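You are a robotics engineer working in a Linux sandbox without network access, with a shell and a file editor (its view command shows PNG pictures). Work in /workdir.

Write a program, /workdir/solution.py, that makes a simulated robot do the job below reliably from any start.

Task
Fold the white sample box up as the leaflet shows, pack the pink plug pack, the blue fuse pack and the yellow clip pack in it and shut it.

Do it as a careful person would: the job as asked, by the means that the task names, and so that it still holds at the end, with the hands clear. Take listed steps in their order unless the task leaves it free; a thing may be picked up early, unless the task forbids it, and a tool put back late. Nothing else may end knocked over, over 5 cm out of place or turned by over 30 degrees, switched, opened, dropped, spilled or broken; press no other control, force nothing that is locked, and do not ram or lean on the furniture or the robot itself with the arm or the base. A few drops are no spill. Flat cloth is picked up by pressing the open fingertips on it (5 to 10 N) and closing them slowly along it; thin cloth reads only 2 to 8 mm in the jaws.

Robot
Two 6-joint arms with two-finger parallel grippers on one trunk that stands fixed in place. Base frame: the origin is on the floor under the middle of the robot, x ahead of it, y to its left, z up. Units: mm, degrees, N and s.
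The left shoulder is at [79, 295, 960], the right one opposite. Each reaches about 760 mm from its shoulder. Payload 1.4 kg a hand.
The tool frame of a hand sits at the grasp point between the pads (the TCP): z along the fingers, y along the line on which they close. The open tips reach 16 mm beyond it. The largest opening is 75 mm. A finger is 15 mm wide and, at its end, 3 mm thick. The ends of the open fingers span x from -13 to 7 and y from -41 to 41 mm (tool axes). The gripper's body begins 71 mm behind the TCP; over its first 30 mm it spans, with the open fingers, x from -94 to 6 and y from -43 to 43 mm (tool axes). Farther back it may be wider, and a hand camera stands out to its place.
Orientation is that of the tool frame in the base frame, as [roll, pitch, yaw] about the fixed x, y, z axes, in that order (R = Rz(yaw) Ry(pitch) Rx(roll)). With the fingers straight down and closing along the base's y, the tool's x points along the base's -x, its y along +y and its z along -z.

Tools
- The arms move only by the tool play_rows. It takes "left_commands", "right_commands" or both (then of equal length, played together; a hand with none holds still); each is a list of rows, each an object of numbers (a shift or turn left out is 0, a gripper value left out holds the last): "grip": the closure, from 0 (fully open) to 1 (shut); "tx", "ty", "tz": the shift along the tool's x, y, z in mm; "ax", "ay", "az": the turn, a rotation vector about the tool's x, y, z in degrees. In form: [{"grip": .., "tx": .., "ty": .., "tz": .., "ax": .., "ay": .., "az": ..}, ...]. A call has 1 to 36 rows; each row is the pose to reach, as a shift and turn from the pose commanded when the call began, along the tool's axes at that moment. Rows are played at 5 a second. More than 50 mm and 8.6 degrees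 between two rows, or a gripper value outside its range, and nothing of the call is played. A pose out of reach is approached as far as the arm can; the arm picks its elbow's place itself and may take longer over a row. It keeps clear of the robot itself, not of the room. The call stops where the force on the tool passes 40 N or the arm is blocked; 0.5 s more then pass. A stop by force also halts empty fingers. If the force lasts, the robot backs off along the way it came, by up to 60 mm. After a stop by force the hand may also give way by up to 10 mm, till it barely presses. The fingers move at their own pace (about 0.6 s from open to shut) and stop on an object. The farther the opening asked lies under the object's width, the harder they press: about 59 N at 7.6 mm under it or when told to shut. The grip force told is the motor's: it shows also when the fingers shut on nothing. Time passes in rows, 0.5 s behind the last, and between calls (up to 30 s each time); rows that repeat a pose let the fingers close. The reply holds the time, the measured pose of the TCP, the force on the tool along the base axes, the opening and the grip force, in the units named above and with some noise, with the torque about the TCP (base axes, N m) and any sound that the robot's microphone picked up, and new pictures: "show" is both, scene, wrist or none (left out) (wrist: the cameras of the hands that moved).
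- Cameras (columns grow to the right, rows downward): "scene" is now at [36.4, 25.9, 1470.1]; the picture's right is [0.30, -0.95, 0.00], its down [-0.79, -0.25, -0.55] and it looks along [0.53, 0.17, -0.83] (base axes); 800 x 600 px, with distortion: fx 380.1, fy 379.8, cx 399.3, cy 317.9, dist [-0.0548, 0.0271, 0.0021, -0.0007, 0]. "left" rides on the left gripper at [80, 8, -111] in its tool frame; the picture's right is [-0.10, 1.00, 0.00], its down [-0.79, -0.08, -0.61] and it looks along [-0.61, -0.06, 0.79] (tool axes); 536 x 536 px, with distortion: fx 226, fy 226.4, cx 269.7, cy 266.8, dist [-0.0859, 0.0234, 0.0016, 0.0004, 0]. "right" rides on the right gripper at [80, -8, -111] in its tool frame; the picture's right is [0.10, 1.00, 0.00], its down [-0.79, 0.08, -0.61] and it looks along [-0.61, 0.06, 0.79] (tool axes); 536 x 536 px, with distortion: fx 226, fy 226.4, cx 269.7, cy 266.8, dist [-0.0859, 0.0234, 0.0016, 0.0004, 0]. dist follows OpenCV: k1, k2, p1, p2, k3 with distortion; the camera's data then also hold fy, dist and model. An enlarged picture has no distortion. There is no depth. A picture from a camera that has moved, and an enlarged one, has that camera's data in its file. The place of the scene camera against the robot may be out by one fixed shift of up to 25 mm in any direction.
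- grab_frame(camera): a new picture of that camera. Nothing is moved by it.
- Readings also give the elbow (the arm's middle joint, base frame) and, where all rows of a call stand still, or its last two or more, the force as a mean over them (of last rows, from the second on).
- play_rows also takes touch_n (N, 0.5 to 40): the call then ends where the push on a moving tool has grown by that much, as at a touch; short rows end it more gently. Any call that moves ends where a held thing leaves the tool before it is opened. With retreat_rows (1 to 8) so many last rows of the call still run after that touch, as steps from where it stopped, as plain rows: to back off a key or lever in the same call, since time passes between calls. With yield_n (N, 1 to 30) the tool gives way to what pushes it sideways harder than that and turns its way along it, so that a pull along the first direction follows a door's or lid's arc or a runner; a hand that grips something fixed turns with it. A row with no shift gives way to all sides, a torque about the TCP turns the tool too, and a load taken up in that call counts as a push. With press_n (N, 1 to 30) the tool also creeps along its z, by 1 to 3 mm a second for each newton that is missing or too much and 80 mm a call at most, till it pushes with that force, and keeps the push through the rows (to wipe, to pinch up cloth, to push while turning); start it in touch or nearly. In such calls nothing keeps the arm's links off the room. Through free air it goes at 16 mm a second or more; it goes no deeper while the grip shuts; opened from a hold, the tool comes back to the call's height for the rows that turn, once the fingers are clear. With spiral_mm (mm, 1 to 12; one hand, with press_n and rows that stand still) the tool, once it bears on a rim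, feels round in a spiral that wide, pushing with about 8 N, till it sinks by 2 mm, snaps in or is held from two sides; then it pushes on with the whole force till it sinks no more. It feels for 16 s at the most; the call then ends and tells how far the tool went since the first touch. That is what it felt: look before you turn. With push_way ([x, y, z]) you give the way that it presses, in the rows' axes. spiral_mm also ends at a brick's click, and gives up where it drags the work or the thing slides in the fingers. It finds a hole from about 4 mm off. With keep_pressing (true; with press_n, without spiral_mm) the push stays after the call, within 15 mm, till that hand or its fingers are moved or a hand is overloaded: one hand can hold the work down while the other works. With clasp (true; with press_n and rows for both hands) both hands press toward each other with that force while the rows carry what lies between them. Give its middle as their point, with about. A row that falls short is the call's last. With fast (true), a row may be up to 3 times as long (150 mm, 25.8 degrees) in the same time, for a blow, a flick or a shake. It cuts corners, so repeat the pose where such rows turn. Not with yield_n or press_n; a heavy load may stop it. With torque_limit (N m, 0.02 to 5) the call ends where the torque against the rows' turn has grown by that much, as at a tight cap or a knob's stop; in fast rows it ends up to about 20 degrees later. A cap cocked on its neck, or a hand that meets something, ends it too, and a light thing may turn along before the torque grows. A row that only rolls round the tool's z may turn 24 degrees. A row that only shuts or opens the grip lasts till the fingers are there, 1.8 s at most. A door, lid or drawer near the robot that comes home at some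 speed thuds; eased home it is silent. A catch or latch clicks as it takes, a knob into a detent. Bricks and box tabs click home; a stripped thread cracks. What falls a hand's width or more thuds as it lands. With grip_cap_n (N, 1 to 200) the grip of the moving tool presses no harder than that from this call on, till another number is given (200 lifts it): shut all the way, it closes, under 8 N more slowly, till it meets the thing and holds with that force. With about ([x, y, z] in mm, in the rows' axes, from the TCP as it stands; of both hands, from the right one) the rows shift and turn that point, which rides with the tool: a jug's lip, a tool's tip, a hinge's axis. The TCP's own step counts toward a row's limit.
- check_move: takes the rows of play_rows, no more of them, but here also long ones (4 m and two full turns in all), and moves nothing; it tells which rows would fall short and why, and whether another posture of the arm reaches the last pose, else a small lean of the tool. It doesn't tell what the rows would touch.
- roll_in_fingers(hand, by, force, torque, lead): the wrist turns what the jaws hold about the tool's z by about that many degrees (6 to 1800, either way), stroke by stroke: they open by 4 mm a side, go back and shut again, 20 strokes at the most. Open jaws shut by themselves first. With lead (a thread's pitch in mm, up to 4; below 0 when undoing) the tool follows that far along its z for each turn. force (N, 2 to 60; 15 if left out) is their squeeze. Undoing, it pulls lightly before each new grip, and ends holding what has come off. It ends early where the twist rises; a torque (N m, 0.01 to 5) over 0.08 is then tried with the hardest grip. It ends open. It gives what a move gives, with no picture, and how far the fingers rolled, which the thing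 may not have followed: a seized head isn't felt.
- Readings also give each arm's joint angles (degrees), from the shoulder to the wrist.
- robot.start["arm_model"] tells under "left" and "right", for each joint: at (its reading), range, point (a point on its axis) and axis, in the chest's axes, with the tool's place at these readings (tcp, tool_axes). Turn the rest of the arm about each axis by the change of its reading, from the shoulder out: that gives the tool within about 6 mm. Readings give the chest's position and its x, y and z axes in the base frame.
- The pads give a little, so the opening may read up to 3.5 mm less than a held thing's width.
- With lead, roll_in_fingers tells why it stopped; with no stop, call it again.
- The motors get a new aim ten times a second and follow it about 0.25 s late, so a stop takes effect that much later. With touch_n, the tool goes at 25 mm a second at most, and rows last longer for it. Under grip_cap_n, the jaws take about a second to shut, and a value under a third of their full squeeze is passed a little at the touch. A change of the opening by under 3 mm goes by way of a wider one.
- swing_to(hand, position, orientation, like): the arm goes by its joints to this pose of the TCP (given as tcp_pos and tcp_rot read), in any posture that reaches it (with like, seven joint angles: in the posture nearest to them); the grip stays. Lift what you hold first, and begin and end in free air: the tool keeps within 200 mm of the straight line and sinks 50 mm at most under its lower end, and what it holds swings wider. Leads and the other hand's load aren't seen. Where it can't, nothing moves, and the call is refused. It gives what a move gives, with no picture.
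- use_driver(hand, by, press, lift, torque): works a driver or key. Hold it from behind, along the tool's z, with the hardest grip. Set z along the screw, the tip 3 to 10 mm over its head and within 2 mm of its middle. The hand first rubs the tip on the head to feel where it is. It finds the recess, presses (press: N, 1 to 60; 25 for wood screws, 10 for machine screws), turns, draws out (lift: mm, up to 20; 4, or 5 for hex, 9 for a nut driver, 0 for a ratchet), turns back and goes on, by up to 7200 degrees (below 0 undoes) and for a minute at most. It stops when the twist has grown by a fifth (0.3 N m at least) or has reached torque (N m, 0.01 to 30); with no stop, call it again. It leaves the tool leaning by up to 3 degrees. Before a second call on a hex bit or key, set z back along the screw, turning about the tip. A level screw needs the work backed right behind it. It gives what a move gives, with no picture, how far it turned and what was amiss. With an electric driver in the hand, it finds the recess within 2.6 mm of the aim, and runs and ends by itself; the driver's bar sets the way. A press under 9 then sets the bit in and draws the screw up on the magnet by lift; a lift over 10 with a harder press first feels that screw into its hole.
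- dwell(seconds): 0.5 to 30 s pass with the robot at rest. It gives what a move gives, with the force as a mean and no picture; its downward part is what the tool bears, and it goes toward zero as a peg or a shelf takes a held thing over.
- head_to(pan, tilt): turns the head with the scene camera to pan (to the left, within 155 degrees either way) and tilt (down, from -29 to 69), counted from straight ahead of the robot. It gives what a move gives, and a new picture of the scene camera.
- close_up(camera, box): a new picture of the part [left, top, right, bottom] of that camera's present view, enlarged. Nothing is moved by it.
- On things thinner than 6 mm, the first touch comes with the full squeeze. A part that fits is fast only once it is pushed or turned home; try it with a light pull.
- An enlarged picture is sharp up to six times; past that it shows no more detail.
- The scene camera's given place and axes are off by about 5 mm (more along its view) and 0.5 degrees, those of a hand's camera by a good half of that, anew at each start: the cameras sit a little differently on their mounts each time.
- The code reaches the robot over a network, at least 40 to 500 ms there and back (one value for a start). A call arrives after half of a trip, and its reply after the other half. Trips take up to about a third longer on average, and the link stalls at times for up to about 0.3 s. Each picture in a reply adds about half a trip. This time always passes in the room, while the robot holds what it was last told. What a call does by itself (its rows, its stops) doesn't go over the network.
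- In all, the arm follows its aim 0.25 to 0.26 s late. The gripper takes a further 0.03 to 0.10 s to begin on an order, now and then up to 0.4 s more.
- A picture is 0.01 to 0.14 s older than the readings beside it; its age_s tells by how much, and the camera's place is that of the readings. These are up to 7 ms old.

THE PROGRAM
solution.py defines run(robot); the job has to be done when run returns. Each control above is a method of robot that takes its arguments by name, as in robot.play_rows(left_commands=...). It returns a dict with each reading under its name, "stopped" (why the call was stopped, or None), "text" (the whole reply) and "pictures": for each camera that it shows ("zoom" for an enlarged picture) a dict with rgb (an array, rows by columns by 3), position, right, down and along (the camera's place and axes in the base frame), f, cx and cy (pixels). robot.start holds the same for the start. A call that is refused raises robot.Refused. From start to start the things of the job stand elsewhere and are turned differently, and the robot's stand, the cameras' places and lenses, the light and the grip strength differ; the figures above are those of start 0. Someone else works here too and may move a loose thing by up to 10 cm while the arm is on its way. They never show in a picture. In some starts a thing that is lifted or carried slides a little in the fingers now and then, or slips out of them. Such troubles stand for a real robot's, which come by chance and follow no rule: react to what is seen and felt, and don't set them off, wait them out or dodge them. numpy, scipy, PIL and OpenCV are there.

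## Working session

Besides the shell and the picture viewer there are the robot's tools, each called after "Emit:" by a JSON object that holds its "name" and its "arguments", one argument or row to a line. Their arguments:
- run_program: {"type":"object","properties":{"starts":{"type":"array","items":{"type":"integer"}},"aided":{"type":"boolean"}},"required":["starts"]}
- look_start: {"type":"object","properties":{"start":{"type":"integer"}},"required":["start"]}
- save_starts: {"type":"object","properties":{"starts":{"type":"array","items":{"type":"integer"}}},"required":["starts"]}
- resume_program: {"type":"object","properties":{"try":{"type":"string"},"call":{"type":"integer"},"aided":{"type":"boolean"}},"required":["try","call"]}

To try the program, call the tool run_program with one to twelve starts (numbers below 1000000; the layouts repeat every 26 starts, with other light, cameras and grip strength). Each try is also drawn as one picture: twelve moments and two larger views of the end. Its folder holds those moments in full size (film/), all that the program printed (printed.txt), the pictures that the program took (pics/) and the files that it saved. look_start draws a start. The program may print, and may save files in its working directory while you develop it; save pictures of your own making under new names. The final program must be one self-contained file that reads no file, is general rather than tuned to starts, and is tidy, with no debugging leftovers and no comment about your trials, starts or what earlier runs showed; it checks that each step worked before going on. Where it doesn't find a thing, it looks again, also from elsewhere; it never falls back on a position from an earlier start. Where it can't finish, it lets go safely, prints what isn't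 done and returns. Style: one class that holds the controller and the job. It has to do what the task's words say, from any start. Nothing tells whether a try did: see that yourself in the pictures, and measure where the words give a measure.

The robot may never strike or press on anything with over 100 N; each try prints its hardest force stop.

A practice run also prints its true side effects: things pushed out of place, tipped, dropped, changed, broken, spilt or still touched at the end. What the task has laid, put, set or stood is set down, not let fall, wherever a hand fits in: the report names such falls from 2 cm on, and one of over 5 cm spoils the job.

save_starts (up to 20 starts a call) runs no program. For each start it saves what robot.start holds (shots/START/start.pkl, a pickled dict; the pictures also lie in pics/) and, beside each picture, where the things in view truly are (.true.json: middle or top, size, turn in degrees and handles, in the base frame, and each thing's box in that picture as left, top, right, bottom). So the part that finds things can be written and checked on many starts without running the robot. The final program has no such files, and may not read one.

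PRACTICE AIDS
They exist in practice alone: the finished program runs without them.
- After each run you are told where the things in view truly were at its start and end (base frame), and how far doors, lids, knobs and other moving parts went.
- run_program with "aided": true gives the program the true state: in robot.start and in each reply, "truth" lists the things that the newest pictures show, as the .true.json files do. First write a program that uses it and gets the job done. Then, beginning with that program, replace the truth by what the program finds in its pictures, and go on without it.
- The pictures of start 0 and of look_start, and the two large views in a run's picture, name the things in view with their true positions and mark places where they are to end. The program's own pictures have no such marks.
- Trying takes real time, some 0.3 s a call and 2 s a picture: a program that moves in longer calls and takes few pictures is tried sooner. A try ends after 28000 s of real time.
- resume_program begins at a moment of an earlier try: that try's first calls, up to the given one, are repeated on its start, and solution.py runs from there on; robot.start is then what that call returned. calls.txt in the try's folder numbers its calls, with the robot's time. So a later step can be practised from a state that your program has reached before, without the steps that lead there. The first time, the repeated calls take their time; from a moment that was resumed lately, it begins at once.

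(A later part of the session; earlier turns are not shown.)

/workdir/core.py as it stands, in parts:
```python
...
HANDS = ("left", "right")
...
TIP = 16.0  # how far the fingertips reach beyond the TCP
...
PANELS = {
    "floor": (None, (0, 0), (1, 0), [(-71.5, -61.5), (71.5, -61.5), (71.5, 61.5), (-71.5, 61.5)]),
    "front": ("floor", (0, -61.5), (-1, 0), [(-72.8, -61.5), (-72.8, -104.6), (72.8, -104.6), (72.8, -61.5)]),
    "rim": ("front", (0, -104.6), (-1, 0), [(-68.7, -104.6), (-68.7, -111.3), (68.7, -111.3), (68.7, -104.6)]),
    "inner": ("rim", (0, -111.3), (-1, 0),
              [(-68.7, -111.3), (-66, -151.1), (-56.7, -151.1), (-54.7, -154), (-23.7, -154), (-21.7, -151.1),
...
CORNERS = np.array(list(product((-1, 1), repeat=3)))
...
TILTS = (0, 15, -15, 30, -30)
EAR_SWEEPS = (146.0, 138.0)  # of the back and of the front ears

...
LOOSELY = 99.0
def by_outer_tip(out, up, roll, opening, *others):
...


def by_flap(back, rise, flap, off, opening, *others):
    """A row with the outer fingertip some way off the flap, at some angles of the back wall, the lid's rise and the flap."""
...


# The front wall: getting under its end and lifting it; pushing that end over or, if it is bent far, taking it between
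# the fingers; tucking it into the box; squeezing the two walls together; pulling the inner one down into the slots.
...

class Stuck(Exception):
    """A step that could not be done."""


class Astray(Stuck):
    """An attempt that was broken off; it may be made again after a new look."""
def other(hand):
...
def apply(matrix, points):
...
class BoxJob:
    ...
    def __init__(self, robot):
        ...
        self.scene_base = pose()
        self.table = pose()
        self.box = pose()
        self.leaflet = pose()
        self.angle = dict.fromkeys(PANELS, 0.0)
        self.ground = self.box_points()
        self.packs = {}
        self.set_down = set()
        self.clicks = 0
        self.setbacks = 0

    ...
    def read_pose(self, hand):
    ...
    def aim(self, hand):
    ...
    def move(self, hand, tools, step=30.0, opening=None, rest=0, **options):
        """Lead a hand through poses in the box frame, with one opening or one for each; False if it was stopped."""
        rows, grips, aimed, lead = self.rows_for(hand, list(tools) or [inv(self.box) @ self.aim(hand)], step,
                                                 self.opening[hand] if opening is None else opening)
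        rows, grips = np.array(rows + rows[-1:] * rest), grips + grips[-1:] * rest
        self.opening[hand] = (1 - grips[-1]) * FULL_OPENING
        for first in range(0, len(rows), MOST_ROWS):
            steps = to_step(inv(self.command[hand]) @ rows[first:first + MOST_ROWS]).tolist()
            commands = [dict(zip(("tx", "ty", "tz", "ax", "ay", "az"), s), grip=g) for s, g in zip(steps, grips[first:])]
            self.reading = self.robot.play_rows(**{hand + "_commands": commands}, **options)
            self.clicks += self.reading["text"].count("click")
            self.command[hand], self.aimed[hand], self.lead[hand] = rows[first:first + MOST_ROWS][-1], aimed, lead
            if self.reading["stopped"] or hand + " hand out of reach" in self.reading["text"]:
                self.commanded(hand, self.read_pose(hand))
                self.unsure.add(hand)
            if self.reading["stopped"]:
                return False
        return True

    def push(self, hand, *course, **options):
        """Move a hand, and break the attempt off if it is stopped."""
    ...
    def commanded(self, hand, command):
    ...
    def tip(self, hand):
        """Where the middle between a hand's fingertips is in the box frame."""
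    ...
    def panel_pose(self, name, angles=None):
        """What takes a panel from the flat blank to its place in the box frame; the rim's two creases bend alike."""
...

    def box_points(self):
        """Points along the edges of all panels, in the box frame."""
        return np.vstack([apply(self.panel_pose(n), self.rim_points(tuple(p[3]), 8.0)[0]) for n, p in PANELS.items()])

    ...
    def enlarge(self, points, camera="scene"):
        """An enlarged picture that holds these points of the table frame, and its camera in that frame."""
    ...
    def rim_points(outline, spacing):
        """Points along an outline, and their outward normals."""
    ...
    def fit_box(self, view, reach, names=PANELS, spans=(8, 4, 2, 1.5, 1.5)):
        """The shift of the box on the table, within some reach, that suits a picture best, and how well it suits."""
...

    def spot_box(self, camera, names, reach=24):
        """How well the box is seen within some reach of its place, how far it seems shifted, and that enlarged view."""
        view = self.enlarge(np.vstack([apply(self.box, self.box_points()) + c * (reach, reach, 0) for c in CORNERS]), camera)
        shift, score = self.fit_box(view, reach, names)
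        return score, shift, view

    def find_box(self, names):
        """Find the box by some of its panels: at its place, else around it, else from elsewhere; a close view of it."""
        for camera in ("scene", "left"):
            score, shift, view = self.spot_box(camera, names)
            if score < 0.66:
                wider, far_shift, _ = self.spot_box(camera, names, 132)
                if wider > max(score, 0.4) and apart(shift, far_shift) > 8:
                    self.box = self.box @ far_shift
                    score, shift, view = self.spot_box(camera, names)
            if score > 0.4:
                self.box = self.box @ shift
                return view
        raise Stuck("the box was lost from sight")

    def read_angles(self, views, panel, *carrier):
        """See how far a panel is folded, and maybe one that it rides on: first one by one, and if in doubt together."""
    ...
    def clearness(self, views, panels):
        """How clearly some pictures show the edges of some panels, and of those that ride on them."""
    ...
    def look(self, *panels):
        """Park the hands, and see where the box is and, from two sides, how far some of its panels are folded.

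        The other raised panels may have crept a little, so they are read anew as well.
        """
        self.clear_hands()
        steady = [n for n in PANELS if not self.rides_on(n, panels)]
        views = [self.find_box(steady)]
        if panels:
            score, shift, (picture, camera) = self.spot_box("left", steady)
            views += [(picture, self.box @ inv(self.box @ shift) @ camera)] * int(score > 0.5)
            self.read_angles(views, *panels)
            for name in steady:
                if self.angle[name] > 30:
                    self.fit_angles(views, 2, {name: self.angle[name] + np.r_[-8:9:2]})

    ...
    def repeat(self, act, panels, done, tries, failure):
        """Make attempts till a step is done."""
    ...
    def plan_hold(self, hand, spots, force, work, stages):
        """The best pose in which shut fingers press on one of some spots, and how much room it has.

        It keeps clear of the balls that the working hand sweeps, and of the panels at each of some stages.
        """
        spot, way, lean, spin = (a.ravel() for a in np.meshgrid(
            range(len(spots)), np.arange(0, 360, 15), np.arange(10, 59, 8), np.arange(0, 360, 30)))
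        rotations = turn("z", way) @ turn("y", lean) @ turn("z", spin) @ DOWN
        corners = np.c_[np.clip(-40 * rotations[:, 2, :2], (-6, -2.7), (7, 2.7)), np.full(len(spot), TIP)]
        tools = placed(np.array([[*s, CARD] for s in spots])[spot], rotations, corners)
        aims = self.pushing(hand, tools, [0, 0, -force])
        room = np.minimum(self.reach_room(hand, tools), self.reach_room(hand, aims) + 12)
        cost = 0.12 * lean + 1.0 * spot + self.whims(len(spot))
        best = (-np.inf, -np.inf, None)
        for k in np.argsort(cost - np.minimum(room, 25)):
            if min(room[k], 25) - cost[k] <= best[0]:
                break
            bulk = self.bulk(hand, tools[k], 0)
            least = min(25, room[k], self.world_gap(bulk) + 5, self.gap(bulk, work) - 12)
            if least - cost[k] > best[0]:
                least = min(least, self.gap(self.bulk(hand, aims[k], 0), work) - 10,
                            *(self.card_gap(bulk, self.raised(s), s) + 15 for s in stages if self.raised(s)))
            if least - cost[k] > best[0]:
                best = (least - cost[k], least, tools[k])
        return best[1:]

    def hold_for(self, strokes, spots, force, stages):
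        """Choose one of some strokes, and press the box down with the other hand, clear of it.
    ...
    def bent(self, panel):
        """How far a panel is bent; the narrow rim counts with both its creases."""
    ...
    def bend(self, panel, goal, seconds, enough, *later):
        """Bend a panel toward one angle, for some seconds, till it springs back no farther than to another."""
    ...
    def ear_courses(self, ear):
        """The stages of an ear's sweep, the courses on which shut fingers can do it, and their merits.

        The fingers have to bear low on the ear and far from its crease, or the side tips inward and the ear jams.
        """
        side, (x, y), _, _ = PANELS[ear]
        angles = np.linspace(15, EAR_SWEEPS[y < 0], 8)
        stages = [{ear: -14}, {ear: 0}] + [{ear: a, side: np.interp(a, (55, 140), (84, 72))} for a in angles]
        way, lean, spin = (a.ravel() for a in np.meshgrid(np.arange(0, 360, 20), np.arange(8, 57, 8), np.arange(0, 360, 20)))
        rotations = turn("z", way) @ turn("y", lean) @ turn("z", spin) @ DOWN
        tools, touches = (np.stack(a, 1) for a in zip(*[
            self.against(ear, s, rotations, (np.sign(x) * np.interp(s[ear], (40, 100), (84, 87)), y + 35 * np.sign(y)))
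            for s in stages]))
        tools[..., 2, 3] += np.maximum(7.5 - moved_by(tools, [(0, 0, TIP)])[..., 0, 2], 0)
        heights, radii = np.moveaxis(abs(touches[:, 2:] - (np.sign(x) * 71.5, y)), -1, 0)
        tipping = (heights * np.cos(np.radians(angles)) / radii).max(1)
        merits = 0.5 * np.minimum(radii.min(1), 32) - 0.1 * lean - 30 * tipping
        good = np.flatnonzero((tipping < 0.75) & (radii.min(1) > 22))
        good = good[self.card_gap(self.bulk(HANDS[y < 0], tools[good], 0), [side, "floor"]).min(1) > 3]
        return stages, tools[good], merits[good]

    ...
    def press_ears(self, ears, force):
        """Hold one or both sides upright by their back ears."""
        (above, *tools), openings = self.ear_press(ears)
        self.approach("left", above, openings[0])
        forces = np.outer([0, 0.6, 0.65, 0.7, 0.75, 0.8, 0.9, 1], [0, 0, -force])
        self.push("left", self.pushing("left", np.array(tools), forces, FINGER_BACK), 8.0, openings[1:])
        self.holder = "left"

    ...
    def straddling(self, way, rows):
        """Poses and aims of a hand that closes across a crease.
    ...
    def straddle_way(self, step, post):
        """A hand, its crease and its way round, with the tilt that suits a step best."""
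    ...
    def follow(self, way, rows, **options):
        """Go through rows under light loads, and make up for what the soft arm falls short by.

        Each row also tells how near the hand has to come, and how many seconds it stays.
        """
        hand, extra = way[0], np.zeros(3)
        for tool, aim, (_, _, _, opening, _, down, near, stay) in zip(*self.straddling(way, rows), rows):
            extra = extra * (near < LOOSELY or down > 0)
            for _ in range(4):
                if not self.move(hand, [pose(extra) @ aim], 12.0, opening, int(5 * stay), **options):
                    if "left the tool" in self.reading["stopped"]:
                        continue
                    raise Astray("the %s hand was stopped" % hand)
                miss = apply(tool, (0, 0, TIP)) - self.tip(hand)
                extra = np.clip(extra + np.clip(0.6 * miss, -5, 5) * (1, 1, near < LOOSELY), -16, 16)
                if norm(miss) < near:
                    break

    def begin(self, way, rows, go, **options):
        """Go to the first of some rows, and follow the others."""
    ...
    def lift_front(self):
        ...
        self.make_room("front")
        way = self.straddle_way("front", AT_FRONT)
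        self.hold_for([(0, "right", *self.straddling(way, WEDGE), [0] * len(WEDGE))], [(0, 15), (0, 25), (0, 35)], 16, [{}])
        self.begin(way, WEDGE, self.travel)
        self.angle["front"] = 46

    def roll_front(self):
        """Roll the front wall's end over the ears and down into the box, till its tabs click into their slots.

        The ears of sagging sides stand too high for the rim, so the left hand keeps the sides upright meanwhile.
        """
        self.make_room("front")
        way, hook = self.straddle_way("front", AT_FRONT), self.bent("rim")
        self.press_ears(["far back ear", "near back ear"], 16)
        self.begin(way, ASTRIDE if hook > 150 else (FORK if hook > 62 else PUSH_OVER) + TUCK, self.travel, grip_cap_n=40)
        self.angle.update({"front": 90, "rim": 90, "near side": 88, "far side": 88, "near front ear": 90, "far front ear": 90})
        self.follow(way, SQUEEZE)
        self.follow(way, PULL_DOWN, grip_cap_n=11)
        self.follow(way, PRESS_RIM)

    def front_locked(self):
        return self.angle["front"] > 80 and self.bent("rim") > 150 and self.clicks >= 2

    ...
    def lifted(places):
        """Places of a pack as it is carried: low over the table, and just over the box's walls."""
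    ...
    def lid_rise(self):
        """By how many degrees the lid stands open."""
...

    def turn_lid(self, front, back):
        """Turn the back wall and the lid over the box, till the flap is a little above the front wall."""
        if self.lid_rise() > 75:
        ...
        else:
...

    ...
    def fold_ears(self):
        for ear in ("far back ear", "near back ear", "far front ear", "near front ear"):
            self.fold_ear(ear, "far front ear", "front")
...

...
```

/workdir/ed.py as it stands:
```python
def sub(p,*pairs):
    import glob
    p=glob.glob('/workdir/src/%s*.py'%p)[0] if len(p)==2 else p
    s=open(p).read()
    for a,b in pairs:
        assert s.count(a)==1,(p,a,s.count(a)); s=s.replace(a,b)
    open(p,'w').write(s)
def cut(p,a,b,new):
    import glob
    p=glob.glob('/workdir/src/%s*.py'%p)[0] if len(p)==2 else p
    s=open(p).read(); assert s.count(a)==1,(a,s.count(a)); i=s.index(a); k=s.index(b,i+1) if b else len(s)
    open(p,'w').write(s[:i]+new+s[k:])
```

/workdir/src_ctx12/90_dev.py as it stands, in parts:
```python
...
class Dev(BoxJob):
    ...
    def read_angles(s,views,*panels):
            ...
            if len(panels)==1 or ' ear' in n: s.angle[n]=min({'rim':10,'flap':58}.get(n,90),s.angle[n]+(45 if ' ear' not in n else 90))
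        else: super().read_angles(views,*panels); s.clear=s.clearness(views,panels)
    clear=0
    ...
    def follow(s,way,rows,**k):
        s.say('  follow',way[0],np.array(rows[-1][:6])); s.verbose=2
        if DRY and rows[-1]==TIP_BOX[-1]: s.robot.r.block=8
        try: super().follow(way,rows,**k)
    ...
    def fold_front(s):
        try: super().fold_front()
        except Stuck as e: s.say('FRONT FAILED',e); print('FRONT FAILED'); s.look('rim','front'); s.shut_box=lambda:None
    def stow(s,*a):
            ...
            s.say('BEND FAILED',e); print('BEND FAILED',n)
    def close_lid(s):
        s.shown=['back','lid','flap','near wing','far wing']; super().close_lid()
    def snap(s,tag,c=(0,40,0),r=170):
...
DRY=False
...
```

```bash
cd /workdir; (export OMP_NUM_THREADS=1 OPENBLAS_NUM_THREADS=1; nice python3 vt6.py '074_*' '^(near|far|flap|rim$)' > /tmp/vt6.out 2>&1 &) ; sleep 3; cat src/40_fold.py; for s in 0 1 2 3 4 5 6 7 8 9 10 12; do echo -n "$s: "; grep 'LOOK.* c[0-9-]' runs/074_start$s/log.txt | grep -v 'front=\|lid=\|E=' | sed 's/.*\] //; s/ *$//' | tr '\n' ' '; echo; done
```

```text
    # ---------------------------------------------------------------- folding a panel with one hand

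    @staticmethod
    def crease_frame(panel, along=0.0):
        """A frame on the table under a panel's crease, with x toward its free edge."""
        _, point, axis, _ = PANELS[panel]
        return pose([*point, 0], turn("z", np.degrees(np.arctan2(axis[0], -axis[1])))) @ pose([0, along, 0])

    def pinch_poses(self, way, inset, rows, most=MOST_GIVE):
        """Poses and aims of a hand whose inner fingertip stands on the card, inset from a crease.

        A row holds the inward roll, the opening, the tip's height over the card, the push down, the pull inward
        and the share of the push that the outer fingertip bears.
        """
        hand, crease, flip, tilt = way
        roll, opening, height, down, inward, share = np.array(rows, float).T
        upright, zero = turn("x", tilt) @ turn("z", 90 * flip) @ DOWN, 0 * roll
        inner = np.c_[zero + np.clip(-40 * upright[2, 0], -6, 7), flip * opening / 2, zero + TIP]
        lift = CARD + height + 2 * np.sin(np.radians(np.maximum(roll, 0)))
        tools = crease[..., None, :, :] @ placed(np.c_[zero - inset, zero, lift], turn("y", -roll) @ upright, inner)
        forces = np.c_[-inward, zero, -down] @ inv(crease[..., :3, :3])
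        return tools, self.pushing(hand, tools, forces, inner - np.outer(share * flip * opening, [0, 1, 0]), most)

    def pinch_room(self, way, inset, rows):
        """The poses of a pinch, and how much room the arm has at each."""
        tools, aims = self.pinch_poses(way, inset, rows, PASSING_GIVE)
        tips = self.ground_room(moved_by(way[1], [(-inset, 0, 0), (FULL_OPENING - inset + 2, 0, 1)])).min(-1, keepdims=True)
        return tools, np.minimum(np.minimum(self.reach_room(way[0], tools) - 3, self.reach_room(way[0], aims)), tips)

    def pinch_strength(self, way, inset):
        """The share of a pinch's usual forces that the soft arm can bring up."""
        tools, aims = self.pinch_poses(way, inset, [(0, FULL_OPENING, 0, PINCH_PUSH, PINCH_PULL, 0)], np.inf)
        return min(1.0, 0.85 * PASSING_GIVE / norm((aims - tools)[0, :3, 3]))

    @staticmethod
    def pinched_angle(width, inset, roll, opening):
        """How far a panel is bent when the outer finger bears on it."""
        beyond = opening - inset * np.cos(np.radians(roll)) - CARD / 2
        if beyond > 0:
            return roll + np.degrees(np.arccos(min(beyond / width, 1)))
        return roll + 90 + np.degrees(np.arctan2(-beyond, inset * np.sin(np.radians(roll)) + CARD))

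    def plan_pinch(self, panel, inset, openings):
        """How far a pinch can roll, and the hand, place, way round and tilt that suit it best."""
        rolls, ears_count = np.arange(-2, 31, 4), panel != "rim" and self.angle["far back ear"] > 45
        others = [n for n in self.raised() if (ears_count if n.endswith(" ear") else not self.rides_on(n, [panel]))]
        rows = [(r, openings[int(r > 10)], 0, PINCH_PUSH, PINCH_PULL, 0) for r in rolls]
        best = (-np.inf, 0, None)
        choices = list(product(TILTS, HANDS, enumerate(PINCHES[panel][1]), (1, -1)))
        for (tilt, hand, (rank, along), flip), whim in zip(choices, self.whims(len(choices))):
            way = hand, self.crease_frame(panel, along), flip, tilt
            heading = (inv(self.box @ way[1]) @ self.where(hand))[1, 0]
            bonus = whim + 3 * (hand == "left") - flip * heading - 0.7 * rank - 0.25 * abs(tilt - 22 * flip * (panel == "rim"))
            if 35 + bonus <= best[0]:
                continue
            tools, room = self.pinch_room(way, inset, rows)
            if room[0] > 0:
                bulk = self.bulk(hand, tools, openings[1])
                room = np.min([room, self.world_gap(bulk) - 3] + [self.card_gap(bulk, [n]) - 3 for n in others], 0)
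            top = rolls[np.cumprod(room > 0) > 0].max(initial=-99)
            score = min(top, 30) + min(room[0], 20) / 4 + bonus + 20 * (self.pinch_strength(way, inset) - 1)
            if score > best[0]:
                best = (score, top, way)
        return best[1:]

    def pinch(self, panel, goal, seconds):
        """Stand one fingertip beside a crease, take the panel's edge with the other, and roll and close the hand.

        The edge slides up the pad, and lets the jaws close, only once the panel stands steeply between them.
        """
        width, bent = PINCHES[panel][0], max(self.bent(panel), 0)
        rise = np.sin(np.radians(bent))
        edge = width * np.cos(np.radians(bent)) + CARD / 2 * rise
        inset = min(FULL_OPENING - 5 - edge, width + 6)
        span, wide, push = inset + edge, FULL_OPENING, np.interp(bent, (20, 50), (PINCH_PUSH, 17))
        top, way = self.plan_pinch(panel, inset, (span, span - 10 - 40 * rise))
        if top < 14:
            raise Astray("the box's %s is out of reach" % panel)

        def aims_for(rows, most=MOST_GIVE):
            return list(self.pinch_poses(way, inset, rows, most)[1])

        steep = np.degrees(np.arcsin(min(rise + inset / width * np.sin(np.radians(top)), 1)))
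        jammed = inset * np.cos(np.radians(top)) + width * np.cos(np.radians(steep))
        shut = max((w for w in range(4, 66) if self.pinched_angle(width, inset, top, w) >= goal), default=4)
        hand, shut = way[0], max(shut, (jammed - 9) * (steep < 32))
        likely = np.interp(steep, (35, 62), (max(jammed, shut), shut))
        above, *landing = self.pinch_poses(way, inset - 4.5, [(-2.3, wide, z, 0, 0, 0) for z in (12 + width * rise, 4, 0, -4, -9)])[0]
        self.approach(hand, above, wide)
        self.push(hand, landing + aims_for([(-2.3, wide, 0, 0.8 * push, 2, 0.35)]), 12.0)

        rolls, pull = np.linspace(3, top, 2 + int(top / 8)), np.interp(bent, (15, 30), (PINCH_PULL, 0.6 * PINCH_PULL))
        rows = [(-2.3, span, 0, push, pull * t, 0.45 - 0.3 * t) for t in (0.4, 0.6, 0.7, 0.8, 0.9, 1)]
        rows += [(r, max(span - r * (0.3 + 0.8 * rise), likely), 0, push, np.interp(r, (10, 25), (pull, 4)), -0.1) for r in rolls]
        aims = aims_for(rows, np.r_[[MOST_GIVE] * 5, np.interp([0, *rolls], (10, 25), (PASSING_GIVE, 125))][:, None])
        aims += aims_for([(top, max(likely, shut + 8), 0, push, 2, 0)] * 6)
        grip = PINCH_GRIP * self.pinch_strength(way, inset)
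        release = aims_for([(top, w, 0, down, 0, 0) for w, down in (((likely + wide) / 2, 16), (wide, 14), (wide, 12), (wide, 8), (wide, 0))])
        if steep > 66:
            self.push(hand, aims + aims_for([(top, shut, 0, 14, 2, 0)], 70), 40.0, shut, grip_cap_n=grip)
            self.wait(seconds)
            self.push(hand, release, 40.0, wide)
        else:
            aims += aims[-1:] * (MOST_ROWS - len(self.rows_for(hand, aims + release, 40.0, 0)[0]))
            self.push(hand, aims + release, 40.0, [shut] * len(aims) + [wide] * len(release), grip_cap_n=grip)
        self.push(hand, aims_for([(top - 8, wide, 15, 0, 0, 0), (0, wide, 65, 0, 0, 0)]))

    def bent(self, panel):
        """How far a panel is bent; the narrow rim counts with both its creases."""
        return self.angle[panel] * (1 + (panel == "rim"))

    def bend(self, panel, goal, seconds, enough, *later):
        """Bend a panel toward one angle, for some seconds, till it springs back no farther than to another."""
        def act():
            self.make_room(panel, *later)
            self.pinch(panel, goal + 4 * self.setbacks, seconds)

        self.repeat(act, [panel], lambda: self.bent(panel) >= enough, 8, "the box's %s would not fold up" % panel)

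0: NS=22/24 NS=63/65 NS=80/81 FS=9 FS=25 FS=36 FS=68 FS=75 FS=75 NS=80/82 rim=8 NW=-4/0 NW=4/8 NW=26/29 NW=90/91 FW=8 FW=26/26 FW=84/84 flap=23/26 flap=52/53 
1: NS=8 NS=26 NS=40 NS=69 NS=78 FS=8 FS=26 FS=53 FS=76 FS=78 NS=78 rim=2 rim=2 rim=2 rim=5 rim=8 NW=22/24 NW=75/77 NW=78/80 NW=88/90 FW=8/6 FW=73/74 FW=93/94 flap=6/8 flap=37/35 
2: NS=-1 NS=0 NS=20 NS=28 NS=29 NS=29 NS=71 NS=80 FS=10 FS=30 FS=62 FS=76 FS=76 NS=80 rim=8 NW=29/32 NW=87/89 FW=23/18 FW=86/87 flap=26/24 flap=53/53 
3: NS=22 NS=60 NS=74 NS=78 FS=20 FS=34 FS=79 FS=80 NS=79 rim=4 rim=8 NW=30/33 NW=88/90 FW=2/0 FW=7/5 FW=30/32 FW=98/98 flap=29/30 flap=53/54 
4: NS=8/10 NS=25/27 NS=63/64 NS=74/75 NS=78/79 FS=9 FS=29 FS=37 FS=76 FS=77 NS=79/80 rim=6 NW=3/7 NW=28/31 NW=90/92 FW=3/1 FW=20/17 FW=75/75 FW=92/93 flap=26/26 flap=53/51 
5: NS=22/25 NS=63/65 NS=78/79 FS=21 FS=38 FS=72 FS=79 FS=80 NS=78/80 rim=6 NW=14/16 NW=76/78 NW=89/91 FW=18/18 FW=76/76 FW=92/93 flap=28/26 flap=57/56 
6: NS=19/20 NS=30/32 NS=113/52 NS=76/77 FS=18 FS=32 FS=66 FS=76 FS=77 NS=77 rim=4 rim=6 NW=28/29 NW=88/88 FW=4/4 FW=28/29 FW=92/92 flap=33/33 flap=53/54 
7: NS=22 NS=63 NS=73 NS=77 FS=4 FS=24 FS=39 FS=71 FS=76 FS=78 NS=78 rim=5 rim=11 NW=4/7 NW=30/32 NW=92/92 FW=7/5 FW=30/29 FW=88/88 flap=8/9 flap=50/49 flap=57/56 
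8: NS=20 NS=20 NS=59 NS=78 FS=12 FS=28 FS=64 FS=80 FS=80 NS=80 rim=6 NW=21/24 NW=82/83 NW=91/91 FW=11 FW=34/33 FW=88/89 flap=27/27 flap=52/53 
9: NS=0/1 NS=19/21 NS=30/32 NS=67/68 NS=78/80 FS=16 FS=30 FS=62 FS=74 FS=75 NS=79/81 rim=4 rim=10 
10: NS=23 NS=66 NS=77 FS=26 FS=64 FS=77 FS=77 NS=78 rim=6 NW=17/19 NW=80/81 NW=90/91 FW=9/8 FW=34/34 FW=92/91 flap=36/33 flap=56/56 
12: NS=22/23 NS=59/61 NS=70/72 NS=73/74 NS=79/81 FS=19 FS=33 FS=73 FS=80 FS=82 NS=80/81 rim=4 rim=10 NW=27/28 NW=81/81 NW=90/91 FW=2/0 FW=2/0 FW=2/1 FW=10/8 FW=32/32 FW=94/96 flap=10/12 flap=36/34 flap=54/54 
```

```bash
cd /workdir; python3 - <<'E'
from ed import *
sub('00',("EAR_SWEEPS = (146.0, 138.0)  # of the back and of the front ears",
 'EAR_SWEEPS = {"far back ear": 153.0, "near back ear": 147.0, "far front ear": 138.0, "near front ear": 138.0}'))
cut('00','# The front wall: getting under','\n\nclass Stuck','''# The front wall: feeling for the table; getting under the wall's end and lifting it; pushing that end over or, if it is
# bent far, taking it between the fingers; squeezing the two walls together; pulling the inner one down into the slots.
FEEL_TABLE = [(108, 25, -45, 0, 0, 0, LOOSELY, 0), (101, 10, -45, 0, 0, 0, 3, 0), (101, 0, -45, 0, 0, 2, LOOSELY, 0)]
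WEDGE = [(99, 3.7, -45, 0, 0, 0, 1.7, 0), (81, 4.2, -45, 0, 1, 0, 6, 0), (66, 20, -45, 0, 2.5, -1.5, 12, 0),
         (56, 38, -42, 0, 3, -1.5, 10, 0), (46, 50, -38, 0, 2, -1.5, 10, 0), (31, 61, -34, 0, 2, -1, 10, 0),
         (14, 68, -30, 0, 2, 0, 10, 0), (-4, 68, -28, 0, 2.5, 1, 6, 1), (20, 68, -30, 0, 0, 0, LOOSELY, 0),
         (64, 62, -35, 0, 0, 0, LOOSELY, 0)]
PUSH_OVER = [(70, 58, -35, 0, 0, 0, LOOSELY, 0), (31, 59, -34, 10, 1, 0, 8, 0), (14, 66, -29, 20, 1.5, 0, 8, 0),
             (-2, 67, -24, 25, 2, 1, 5, 0), (-13, 64, -22, 25, 3, 2.5, 4, 0), (-17, 56, -22, 25, 3, 7, LOOSELY, 0)]
TUCK = [by_outer_tip(*row) for row in (
    (4, 39, -20, 25, 2, 8, LOOSELY, 1), (3.5, 34, -17, 25, 2, 8, LOOSELY, 1), (3.5, 28, -10, 28.2, 2, 8, LOOSELY, 6),
    (3.5, 19, 0, 28.2, 1.5, 7, LOOSELY, 6), (3.5, 6, 0, 28.2, 1, 4, 4, 0.6))]
FORK = [by_outer_tip(*row) for row in (
    (85, 50, -48, 20, 0, 0, LOOSELY, 0), (58, 20, -50, 20, 0, 0, 3, 0), (40, 27, -50, 20, 1, 0, 8, 0),
    (25, 33, -50, 20, 1.5, 0, 9, 0), (14, 35, -50, 20, 2.5, 0, 9, 0), (5, 35, -48, 30, 4, 0, 4, 0),
    (3, 36, -35, 30, 5, 0, LOOSELY, 0), (3, 37, -18, 22, 4.5, 2, LOOSELY, 0.6), (3, 35, 0, 18, 4, 8, LOOSELY, 20),
    (3.5, 20, 0, 20, 2, 6, LOOSELY, 0.6), (3.5, 6, 0, 20, 1, 4, 4, 0.6))]
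ASTRIDE = [by_outer_tip(*row) for row in ((10, 66, 0, 40, 0, 0, LOOSELY, 0), (8, 7, 0, 36, 0, 0, 3, 0))]
SQUEEZE = [by_outer_tip(*row) for row in (
    (2.5, 6, 0, 17, 0, 0, LOOSELY, 0.6), (-3, 6, 0, 0, 0, 0, LOOSELY, 1.6), (4, 7, 0, 16, 0, 0, LOOSELY, 0.6),
    (5, 25, 0, 18, 0, 0, 4, 0))]
PULL_DOWN = [(-3, 25, 0, 0, 0, 0, LOOSELY, 1.4), (-3, 16, 0, 0, 0, 12, LOOSELY, 0.4), (-3, 7, 0, 0, 0, 24, LOOSELY, 2)]
LEAVE_WALL = [by_outer_tip(*row) for row in (
    (-3, 7, 0, 0, 0, 12, LOOSELY, 1), (-3, 7, 0, 0, 0, 1, LOOSELY, 0), (10, 9, 0, 32, 0, 0, LOOSELY, 0.6),
    (14, 64, 0, 55, 0, 0, LOOSELY, 0))]
PRESS_RIM = [(-5, 58, 0, 0, 0, 0, 1.5, 0), (-5, 50, 0, 0, 0, 0, 1.5, 0), (-5, 46, 0, 0, 0, 2, LOOSELY, 0),
             (-5, 46, 0, 0, 0, 10, LOOSELY, 0.4), (-5, 46, 0, 0, 0, 20, LOOSELY, 1), (-5, 60, 0, 0, 0, 0, LOOSELY, 0)]

# The lid. The right hand tips the box by its front wall, keeps it from sliding, and then takes the lid's corner
# between its fingertips to fold the flap in. The left hand gets under the lid, turns it over, and then backs the box.
CLAMP = [(-17, 62, 0, 27, 0, 0, LOOSELY, 0), (-17, 52, 0, 27, 0, 0, 2.5, 0), (-17, 27, 0, 27, 0, 0, 3, 0),
         (-3.3, 27, 0, 0, 0, 0, LOOSELY, 1)]
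TIP_BOX = [(3.4, 31, -14, 0, 0, -1.5, LOOSELY, 0)]
HOLD_BOX = [(-3.3, 27, 0, 0, 0, 0, 2, 0), (-3.3, 27, 0, 0, 0, 12, LOOSELY, 0)]
STOP_FRONT = [by_outer_tip(*row) for row in (
    (-3.3, 27, 0, 0, 1.5, 0, LOOSELY, 0), (2, 27, 0, 24, 1, 0, LOOSELY, 0.6), (2, 40, -5, 28, 1, 0, LOOSELY, 0),
    (2.5, 38, -25, 38, 1.5, 0, LOOSELY, 0), (3.5, 35, -48, 36, 1.5, 0, LOOSELY, 0), (3.5, 35, -48, 22, 1.5, 0, LOOSELY, 0.4))]
UNDER_LID = [(188, 44, -45, 0, 0, 0, LOOSELY, 0), (180, 10, -45, 0, 0, 0, 4, 0), (130, 14, -45, 0, 0, 0, 9, 0),
             (122, 45, -45, 0, 0, -1.5, 9, 0)]
LIFT_LID = [(102, 76, -45, 0, 1, -1, 9, 0), (74, 94, -43, 0, 1, -1, 9, 0), (44, 101, -40, 0, 1.5, 0, 9, 0),
            (10, 102, -40, 0, 2, 0, 6, 0), (-12, 100, -42, 0, 2, 0.5, 6, 2), (50, 94, -42, 0, 0, 0, LOOSELY, 0),
            (88, 70, -45, 0, 0, 0, LOOSELY, 0), (140, 55, -45, 0, 0, 0, LOOSELY, 0)]
UNDER_BACK = [(140, 44, -45, 0, 0, 0, LOOSELY, 0), (80, 14, -45, 0, 0, 0, 6, 0), (28, 14, -45, 0, 0.5, 0, 4, 0),
              (24, 24, -45, 0, 1, -2, LOOSELY, 0)]
LIFT_BACK = [(20, 27, -43, 0, 4, -4, 4, 0), (12, 31, -38, 0, 5, -2, 4, 0), (4, 34, -30, 0, 6, 0, 3, 6),
             (40, 22, -45, 0, 0, 0, LOOSELY, 0), (140, 40, -45, 0, 0, 0, LOOSELY, 0)]
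TURN_LID = [(165, 55, -45, 0, 0, 0, LOOSELY, 0), (112, 58, -45, 0, 0, 0, LOOSELY, 0), (88, 92, -43, 0, 0.5, 0, 9, 0),
            (54, 116, -40, 0, 1, 0, 9, 0), (6, 127, -40, 0, 1.5, 0, 9, 0), (-28, 124, -42, 0, 2, 1, 6, 0),
            (-54, 112, -34, 0, 1.5, 1.5, 9, 0), (-70, 92, -28, 0, 1, 2, 3.5, 0)]
STOP_BACK = [(-62, 112, -28, 0, 0, 0, LOOSELY, 0), (30, 100, -12, 0, 0, 0, LOOSELY, 0), (30, 8, -8, 0, 0, 0, 3, 0),
             (12, 4, -8, 0, 0, 0, 2, 0), (12, -2, -8, 0, 0, 3, LOOSELY, 0), (12, 0, -8, 0, 0, 15, LOOSELY, 0)]
TAKE_FLAP = [by_outer_tip(34, 50, -48, 22, 0, 0, LOOSELY, 0), (30, 110, -45, 22, 0, 0, LOOSELY, 0),
             by_flap(91, 32, 58, 22, 34, 0, 0, LOOSELY, 0), by_flap(91, 32, 58, 9, 34, 0, 0, 2, 0),
             by_flap(91, 32, 64, 0, 34, 1.3, 2.2, LOOSELY, 0)]
FOLD_FLAP = [by_flap(89, 31, 74, 0, 34, 2.2, 2.5, 3, 0), by_flap(86, 28, 87, 0, 30.5, 3.2, 2.6, 3, 0),
             by_flap(86, 25, 98, 0, 27, 4, 2.6, 2.5, 0), by_flap(86, 21, 107, 0, 27, 4.8, 2.4, 2, 0),
             by_flap(86, 17, 107, 0, 27, 4.8, 2.2, 2.5, 0), by_flap(86, 13.5, 104, 0, 27, 4.2, 2, LOOSELY, 0)]
PRESS_LID = [by_outer_tip(*row) for row in (
    (-9, 48, -38, 30.5, 1, 2, LOOSELY, 0), (-6.5, 47, -25, 34, 0, 2.5, 3, 0), (-6.5, 46.5, -10, 34, 0, 4, LOOSELY, 0),
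    (-6.5, 46, 2.5, 34, 0, 9, LOOSELY, 3), (-6.5, 46, 2.5, 34, 0, 0, LOOSELY, 0), (-6.5, 75, 0, 34, 0, 0, LOOSELY, 0))]

# Who works at which crease and which way round; the rows and the spots on the table that a step needs room for.
AT_FRONT, AT_BACK = ("right", "front", 1), ("left", "back", -1)
STRADDLES = {"front": ({AT_FRONT: [WEDGE[0], PUSH_OVER[3], FORK[1], TUCK[4], PRESS_RIM[0]]},
                       [(0, -140, 5), (0, -165, 5), (0, -182, 20), (0, 25, 0)]),
             "lid": ({AT_FRONT: [CLAMP[0], TAKE_FLAP[1], TAKE_FLAP[2], FOLD_FLAP[-1], PRESS_LID[-1]],
                      AT_BACK: [UNDER_LID[0], TURN_LID[4], TURN_LID[-1], STOP_BACK[1], STOP_BACK[-1]]}, [(0, 75, 0)])}
''')
sub('10',('''            if self.reading["stopped"] or hand + " hand out of reach" in self.reading["text"]:
                self.commanded(hand, self.read_pose(hand))
                self.unsure.add(hand)
''','''            for halted in HANDS if self.reading["stopped"] else [hand] * (hand + " hand out of reach" in self.reading["text"]):
                self.commanded(halted, self.read_pose(halted))
                self.unsure.add(halted)
'''))
sub('15',('''    def box_points(self):''','''    def box_points(self, angles=None):'''),('apply(self.panel_pose(n), self.rim_points(tuple(p[3]), 8.0)[0])','apply(self.panel_pose(n, angles), self.rim_points(tuple(p[3]), 8.0)[0])'))
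cut('25','    def spot_box(','    def find_box(','''    def spot_box(self, camera, names, reach=24):
        """How well the box is seen within some reach of its place, how far it seems shifted, and that enlarged view.

        The named panels stand as they stood; the view has room for the others to have swung open.
        """
        flat = {n: 0 for n in PANELS if n not in names}
        points = np.vstack([self.box_points(a) for a in ({}, flat, {n: 90 * (PANELS[n][0] in names) for n in flat})])
        view = self.enlarge(np.vstack([apply(self.box, points) + c * (reach, reach, 0) for c in CORNERS]), camera)
        fits = [self.fit_box(view, reach, names)]
        if flat and fits[0][1] < 0.66:
            fits.append(self.fit_box(view, reach))
        shift, score = max(fits, key=lambda fit: fit[1])
        return score, shift, view

''')
sub('25',('''            self.read_angles(views, *panels)
''','''            self.read_angles(views, *panels)
            self.clear = self.clearness(views, panels)
'''))
sub('00',("        self.clicks = 0\n","        self.clear = 0.0\n        self.clicks = 0\n"))
sub('45',("EAR_SWEEPS[y < 0]","EAR_SWEEPS[ear]"),("[0, 0, -force])\n        self.push(\"left\"","[0, -0.12 * force, -force])\n        self.push(\"left\""),
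 ('"""Hold one or both sides upright by their back ears."""','"""Hold one or both sides upright by their back ears, and keep the ears from swinging out meanwhile."""'))
sub('80',('for ear in ("far back ear", "near back ear", "far front ear", "near front ear"):','for ear in EAR_SWEEPS:'))
sub('50',('''        hand, extra = way[0], np.zeros(3)
''','''        hand, extra, hold = way[0], np.zeros(3), inv(self.box) @ self.aim(other(way[0]))
'''),('''                    if "left the tool" in self.reading["stopped"]:
                        continue
                    raise Astray("the %s hand was stopped" % hand)
''','''                    if "left the tool" not in self.reading["stopped"]:
                        raise Astray("the %s hand was stopped" % hand)
                    self.push(other(hand), [hold], 12.0)
                    continue
'''),('''        Each row also tells how near the hand has to come, and how many seconds it stays.
''','''        Each row also tells how near the hand has to come, and how many seconds it stays. Card that slides between
        the fingers stops both arms; they then go on.
'''),
('''        self.hold_for([(0, "right", *self.straddling(way, WEDGE), [0] * len(WEDGE))], [(0, 15), (0, 25), (0, 35)], 16, [{}])
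        self.begin(way, WEDGE, self.travel)
''','''        self.hold_for([(0, "right", *self.straddling(way, WEDGE), [0] * len(WEDGE))], [(0, 15), (0, 25), (0, 35)], 16, [{}])
        self.begin(way, FEEL_TABLE, self.travel)
        level = np.clip(self.tip("right") - apply(self.straddling(way, FEEL_TABLE)[0][-1], (0, 0, TIP)), -2, 6)[2]
        self.follow(way, [(out, up + level, *rest) for out, up, *rest in WEDGE])
'''))
cut('50','        way, hook = self.straddle_way',None,'''        way = self.straddle_way("front", AT_FRONT)
        rows = ASTRIDE if self.front_caught() else FORK if self.bent("rim") > 62 else PUSH_OVER + TUCK
        self.press_ears(["far back ear", "near back ear"], 16)
        self.begin(way, rows, self.travel, grip_cap_n=40)
        self.angle.update({"front": 90, "rim": 90, "near side": 88, "far side": 88, "near front ear": 90, "far front ear": 90})
        self.follow(way, SQUEEZE)
        self.follow(way, PULL_DOWN, grip_cap_n=10)
        self.follow(way, LEAVE_WALL, grip_cap_n=40)
        self.follow(way, PRESS_RIM)

    def front_caught(self):
        """Whether the front wall stands, as it does only with its tabs in the slots."""
        return self.angle["front"] > 76 and self.bent("rim") > 100

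    def fold_front(self):
        self.bend("rim", 80, 1, 11, "front")
        self.repeat(self.lift_front, ["rim", "front"], lambda: self.angle["front"] > 35, 5, "the box's front wall would not rise")
        self.repeat(self.roll_front, ["rim", "front"], lambda: self.front_caught() and self.clicks >= 2, 5,
                    "the box's front wall would not lock")
        self.angle.update(front=90, rim=90)
''')
cut('70','    def turn_lid(',None,'''    def clamp_front(self, front):
        self.begin(front, CLAMP, self.approach, grip_cap_n=40)
        if not 4 < self.reading["right_gripper_width"] < 15:
            raise Astray("the box's front wall was missed")

    def raise_back(self):
        """Tip the box, get under its lid and raise the back wall by it; the wall sinks back about halfway.

        If the wall has caught under an ear, the lid has bent instead, and the wall itself is lifted.
        """
        front, back = self.straddle_way("lid", AT_FRONT), self.straddle_way("lid", AT_BACK)
        under, lift = (UNDER_BACK, LIFT_BACK) if self.angle["lid"] > 30 else (UNDER_LID, LIFT_LID)
        self.clamp_front(front)
        self.follow(front, TIP_BOX)
        self.angle["back"] += 14
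        self.begin(back, under, self.travel)
        self.follow(front, HOLD_BOX)
        self.angle["back"] = 46
        self.follow(back, lift)
        self.follow(front, CLAMP[::-1])

    def turn_lid(self, front, back):
        """Turn the back wall and the lid over the box, till the flap is a little above the front wall."""
        if self.lid_rise() > 70:
            self.clamp_front(front)
            self.follow(front, HOLD_BOX)
            self.begin(back, TURN_LID[:-2], self.travel)
            self.follow(front, STOP_FRONT)
        else:
            self.begin(front, [TAKE_FLAP[0], STOP_FRONT[-1]], self.approach, grip_cap_n=40)
            self.begin(back, TURN_LID[-5:-2], self.travel)
        self.angle.update(back=55, lid=35)
        self.follow(back, TURN_LID[-2:])

    def close_lid(self):
        """Turn the lid over, tuck its flap behind the front wall and press it flush; the sprung flap keeps it shut."""
        front, back = self.straddle_way("lid", AT_FRONT), self.straddle_way("lid", AT_BACK)
        if self.lid_rise() < 16:
            self.begin(front, PRESS_LID[-1:] + PRESS_LID[2:], self.approach)
        else:
            self.turn_lid(front, back)
            self.follow(front, TAKE_FLAP)
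            self.follow(back, STOP_BACK)
            self.holder = "left"
            self.follow(front, [(out - 2 * min(self.setbacks, 2), *rest) for out, *rest in FOLD_FLAP] + PRESS_LID)
            self.follow(back, STOP_BACK[-3:0:-1])
            self.holder = None
        self.angle.update(back=87, lid=93, flap=87)

    def shut_box(self):
        self.repeat(self.raise_back, ["lid", "back"], lambda: self.angle["back"] > 30, 5, "the box's back wall would not rise")
        self.repeat(self.close_lid, ["lid", "back"], lambda: self.lid_rise() < 3 and self.clear > 0.15, 6,
                    "the lid would not stay shut")
''')
sub('90',("super().read_angles(views,*panels); s.clear=s.clearness(views,panels)","super().read_angles(views,*panels)"),
("rows[-1]==TIP_BOX[-1]","rows[-1]==CLAMP[-1]"),
("s.look('rim','front'); s.shut_box=lambda:None","raise"),
("    def close_lid(s):\n        s.shown=['back','lid','flap','near wing','far wing']; super().close_lid()","    def shut_box(s):\n        s.shown=['back','lid','flap','near wing','far wing']; super().shut_box()\n    def clearness(s,*a): return 1 if DRY else super().clearness(*a)"))
E
cat exp/f1.py build.py; cat /tmp/vt6.out; grep -n 'TIP_BOX\|TURN_LID\|WEDGE\|EAR_SWEEPS' src/[1-9]*.py dry*.py | grep -v '^src/[57]0'
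```

```text
def run(robot):
    try: Dev(robot).run()
    except Exception:
        import traceback; t=traceback.format_exc(); open('crash.txt','w').write(t); print('CRASH',t[-200:])
import sys,glob,base64
parts=sorted(glob.glob('src/[0-8]*.py'))
src=''.join(open(p).read() for p in parts)
if len(sys.argv)>1:
    src+='\n'+open('src/90_dev.py').read()
    src+='\nSTATE=%r\n'%(base64.b64encode(open(sys.argv[2],'rb').read()).decode() if len(sys.argv)>2 else None)
    import time; src+='BUILT=%d; LIMIT=62\n'%time.time()
    src+=open(sys.argv[1]).read()
    src+='''
_run=run
def run(robot):
    try: _run(robot)
    except Stuck as e: print('STUCK',e)
'''
else: src=src.rstrip()+'\n\n\ndef run(robot):\n    BoxJob(robot).run()\n'
compile(src,'solution.py','exec')
open('solution.py','w').write(src)
open('core.py','w').write(''.join(open(p).read() for p in parts))
src/45_ears.py:18:        angles = np.linspace(15, EAR_SWEEPS[ear], 8)
src/80_job.py:19:        for ear in EAR_SWEEPS:
```

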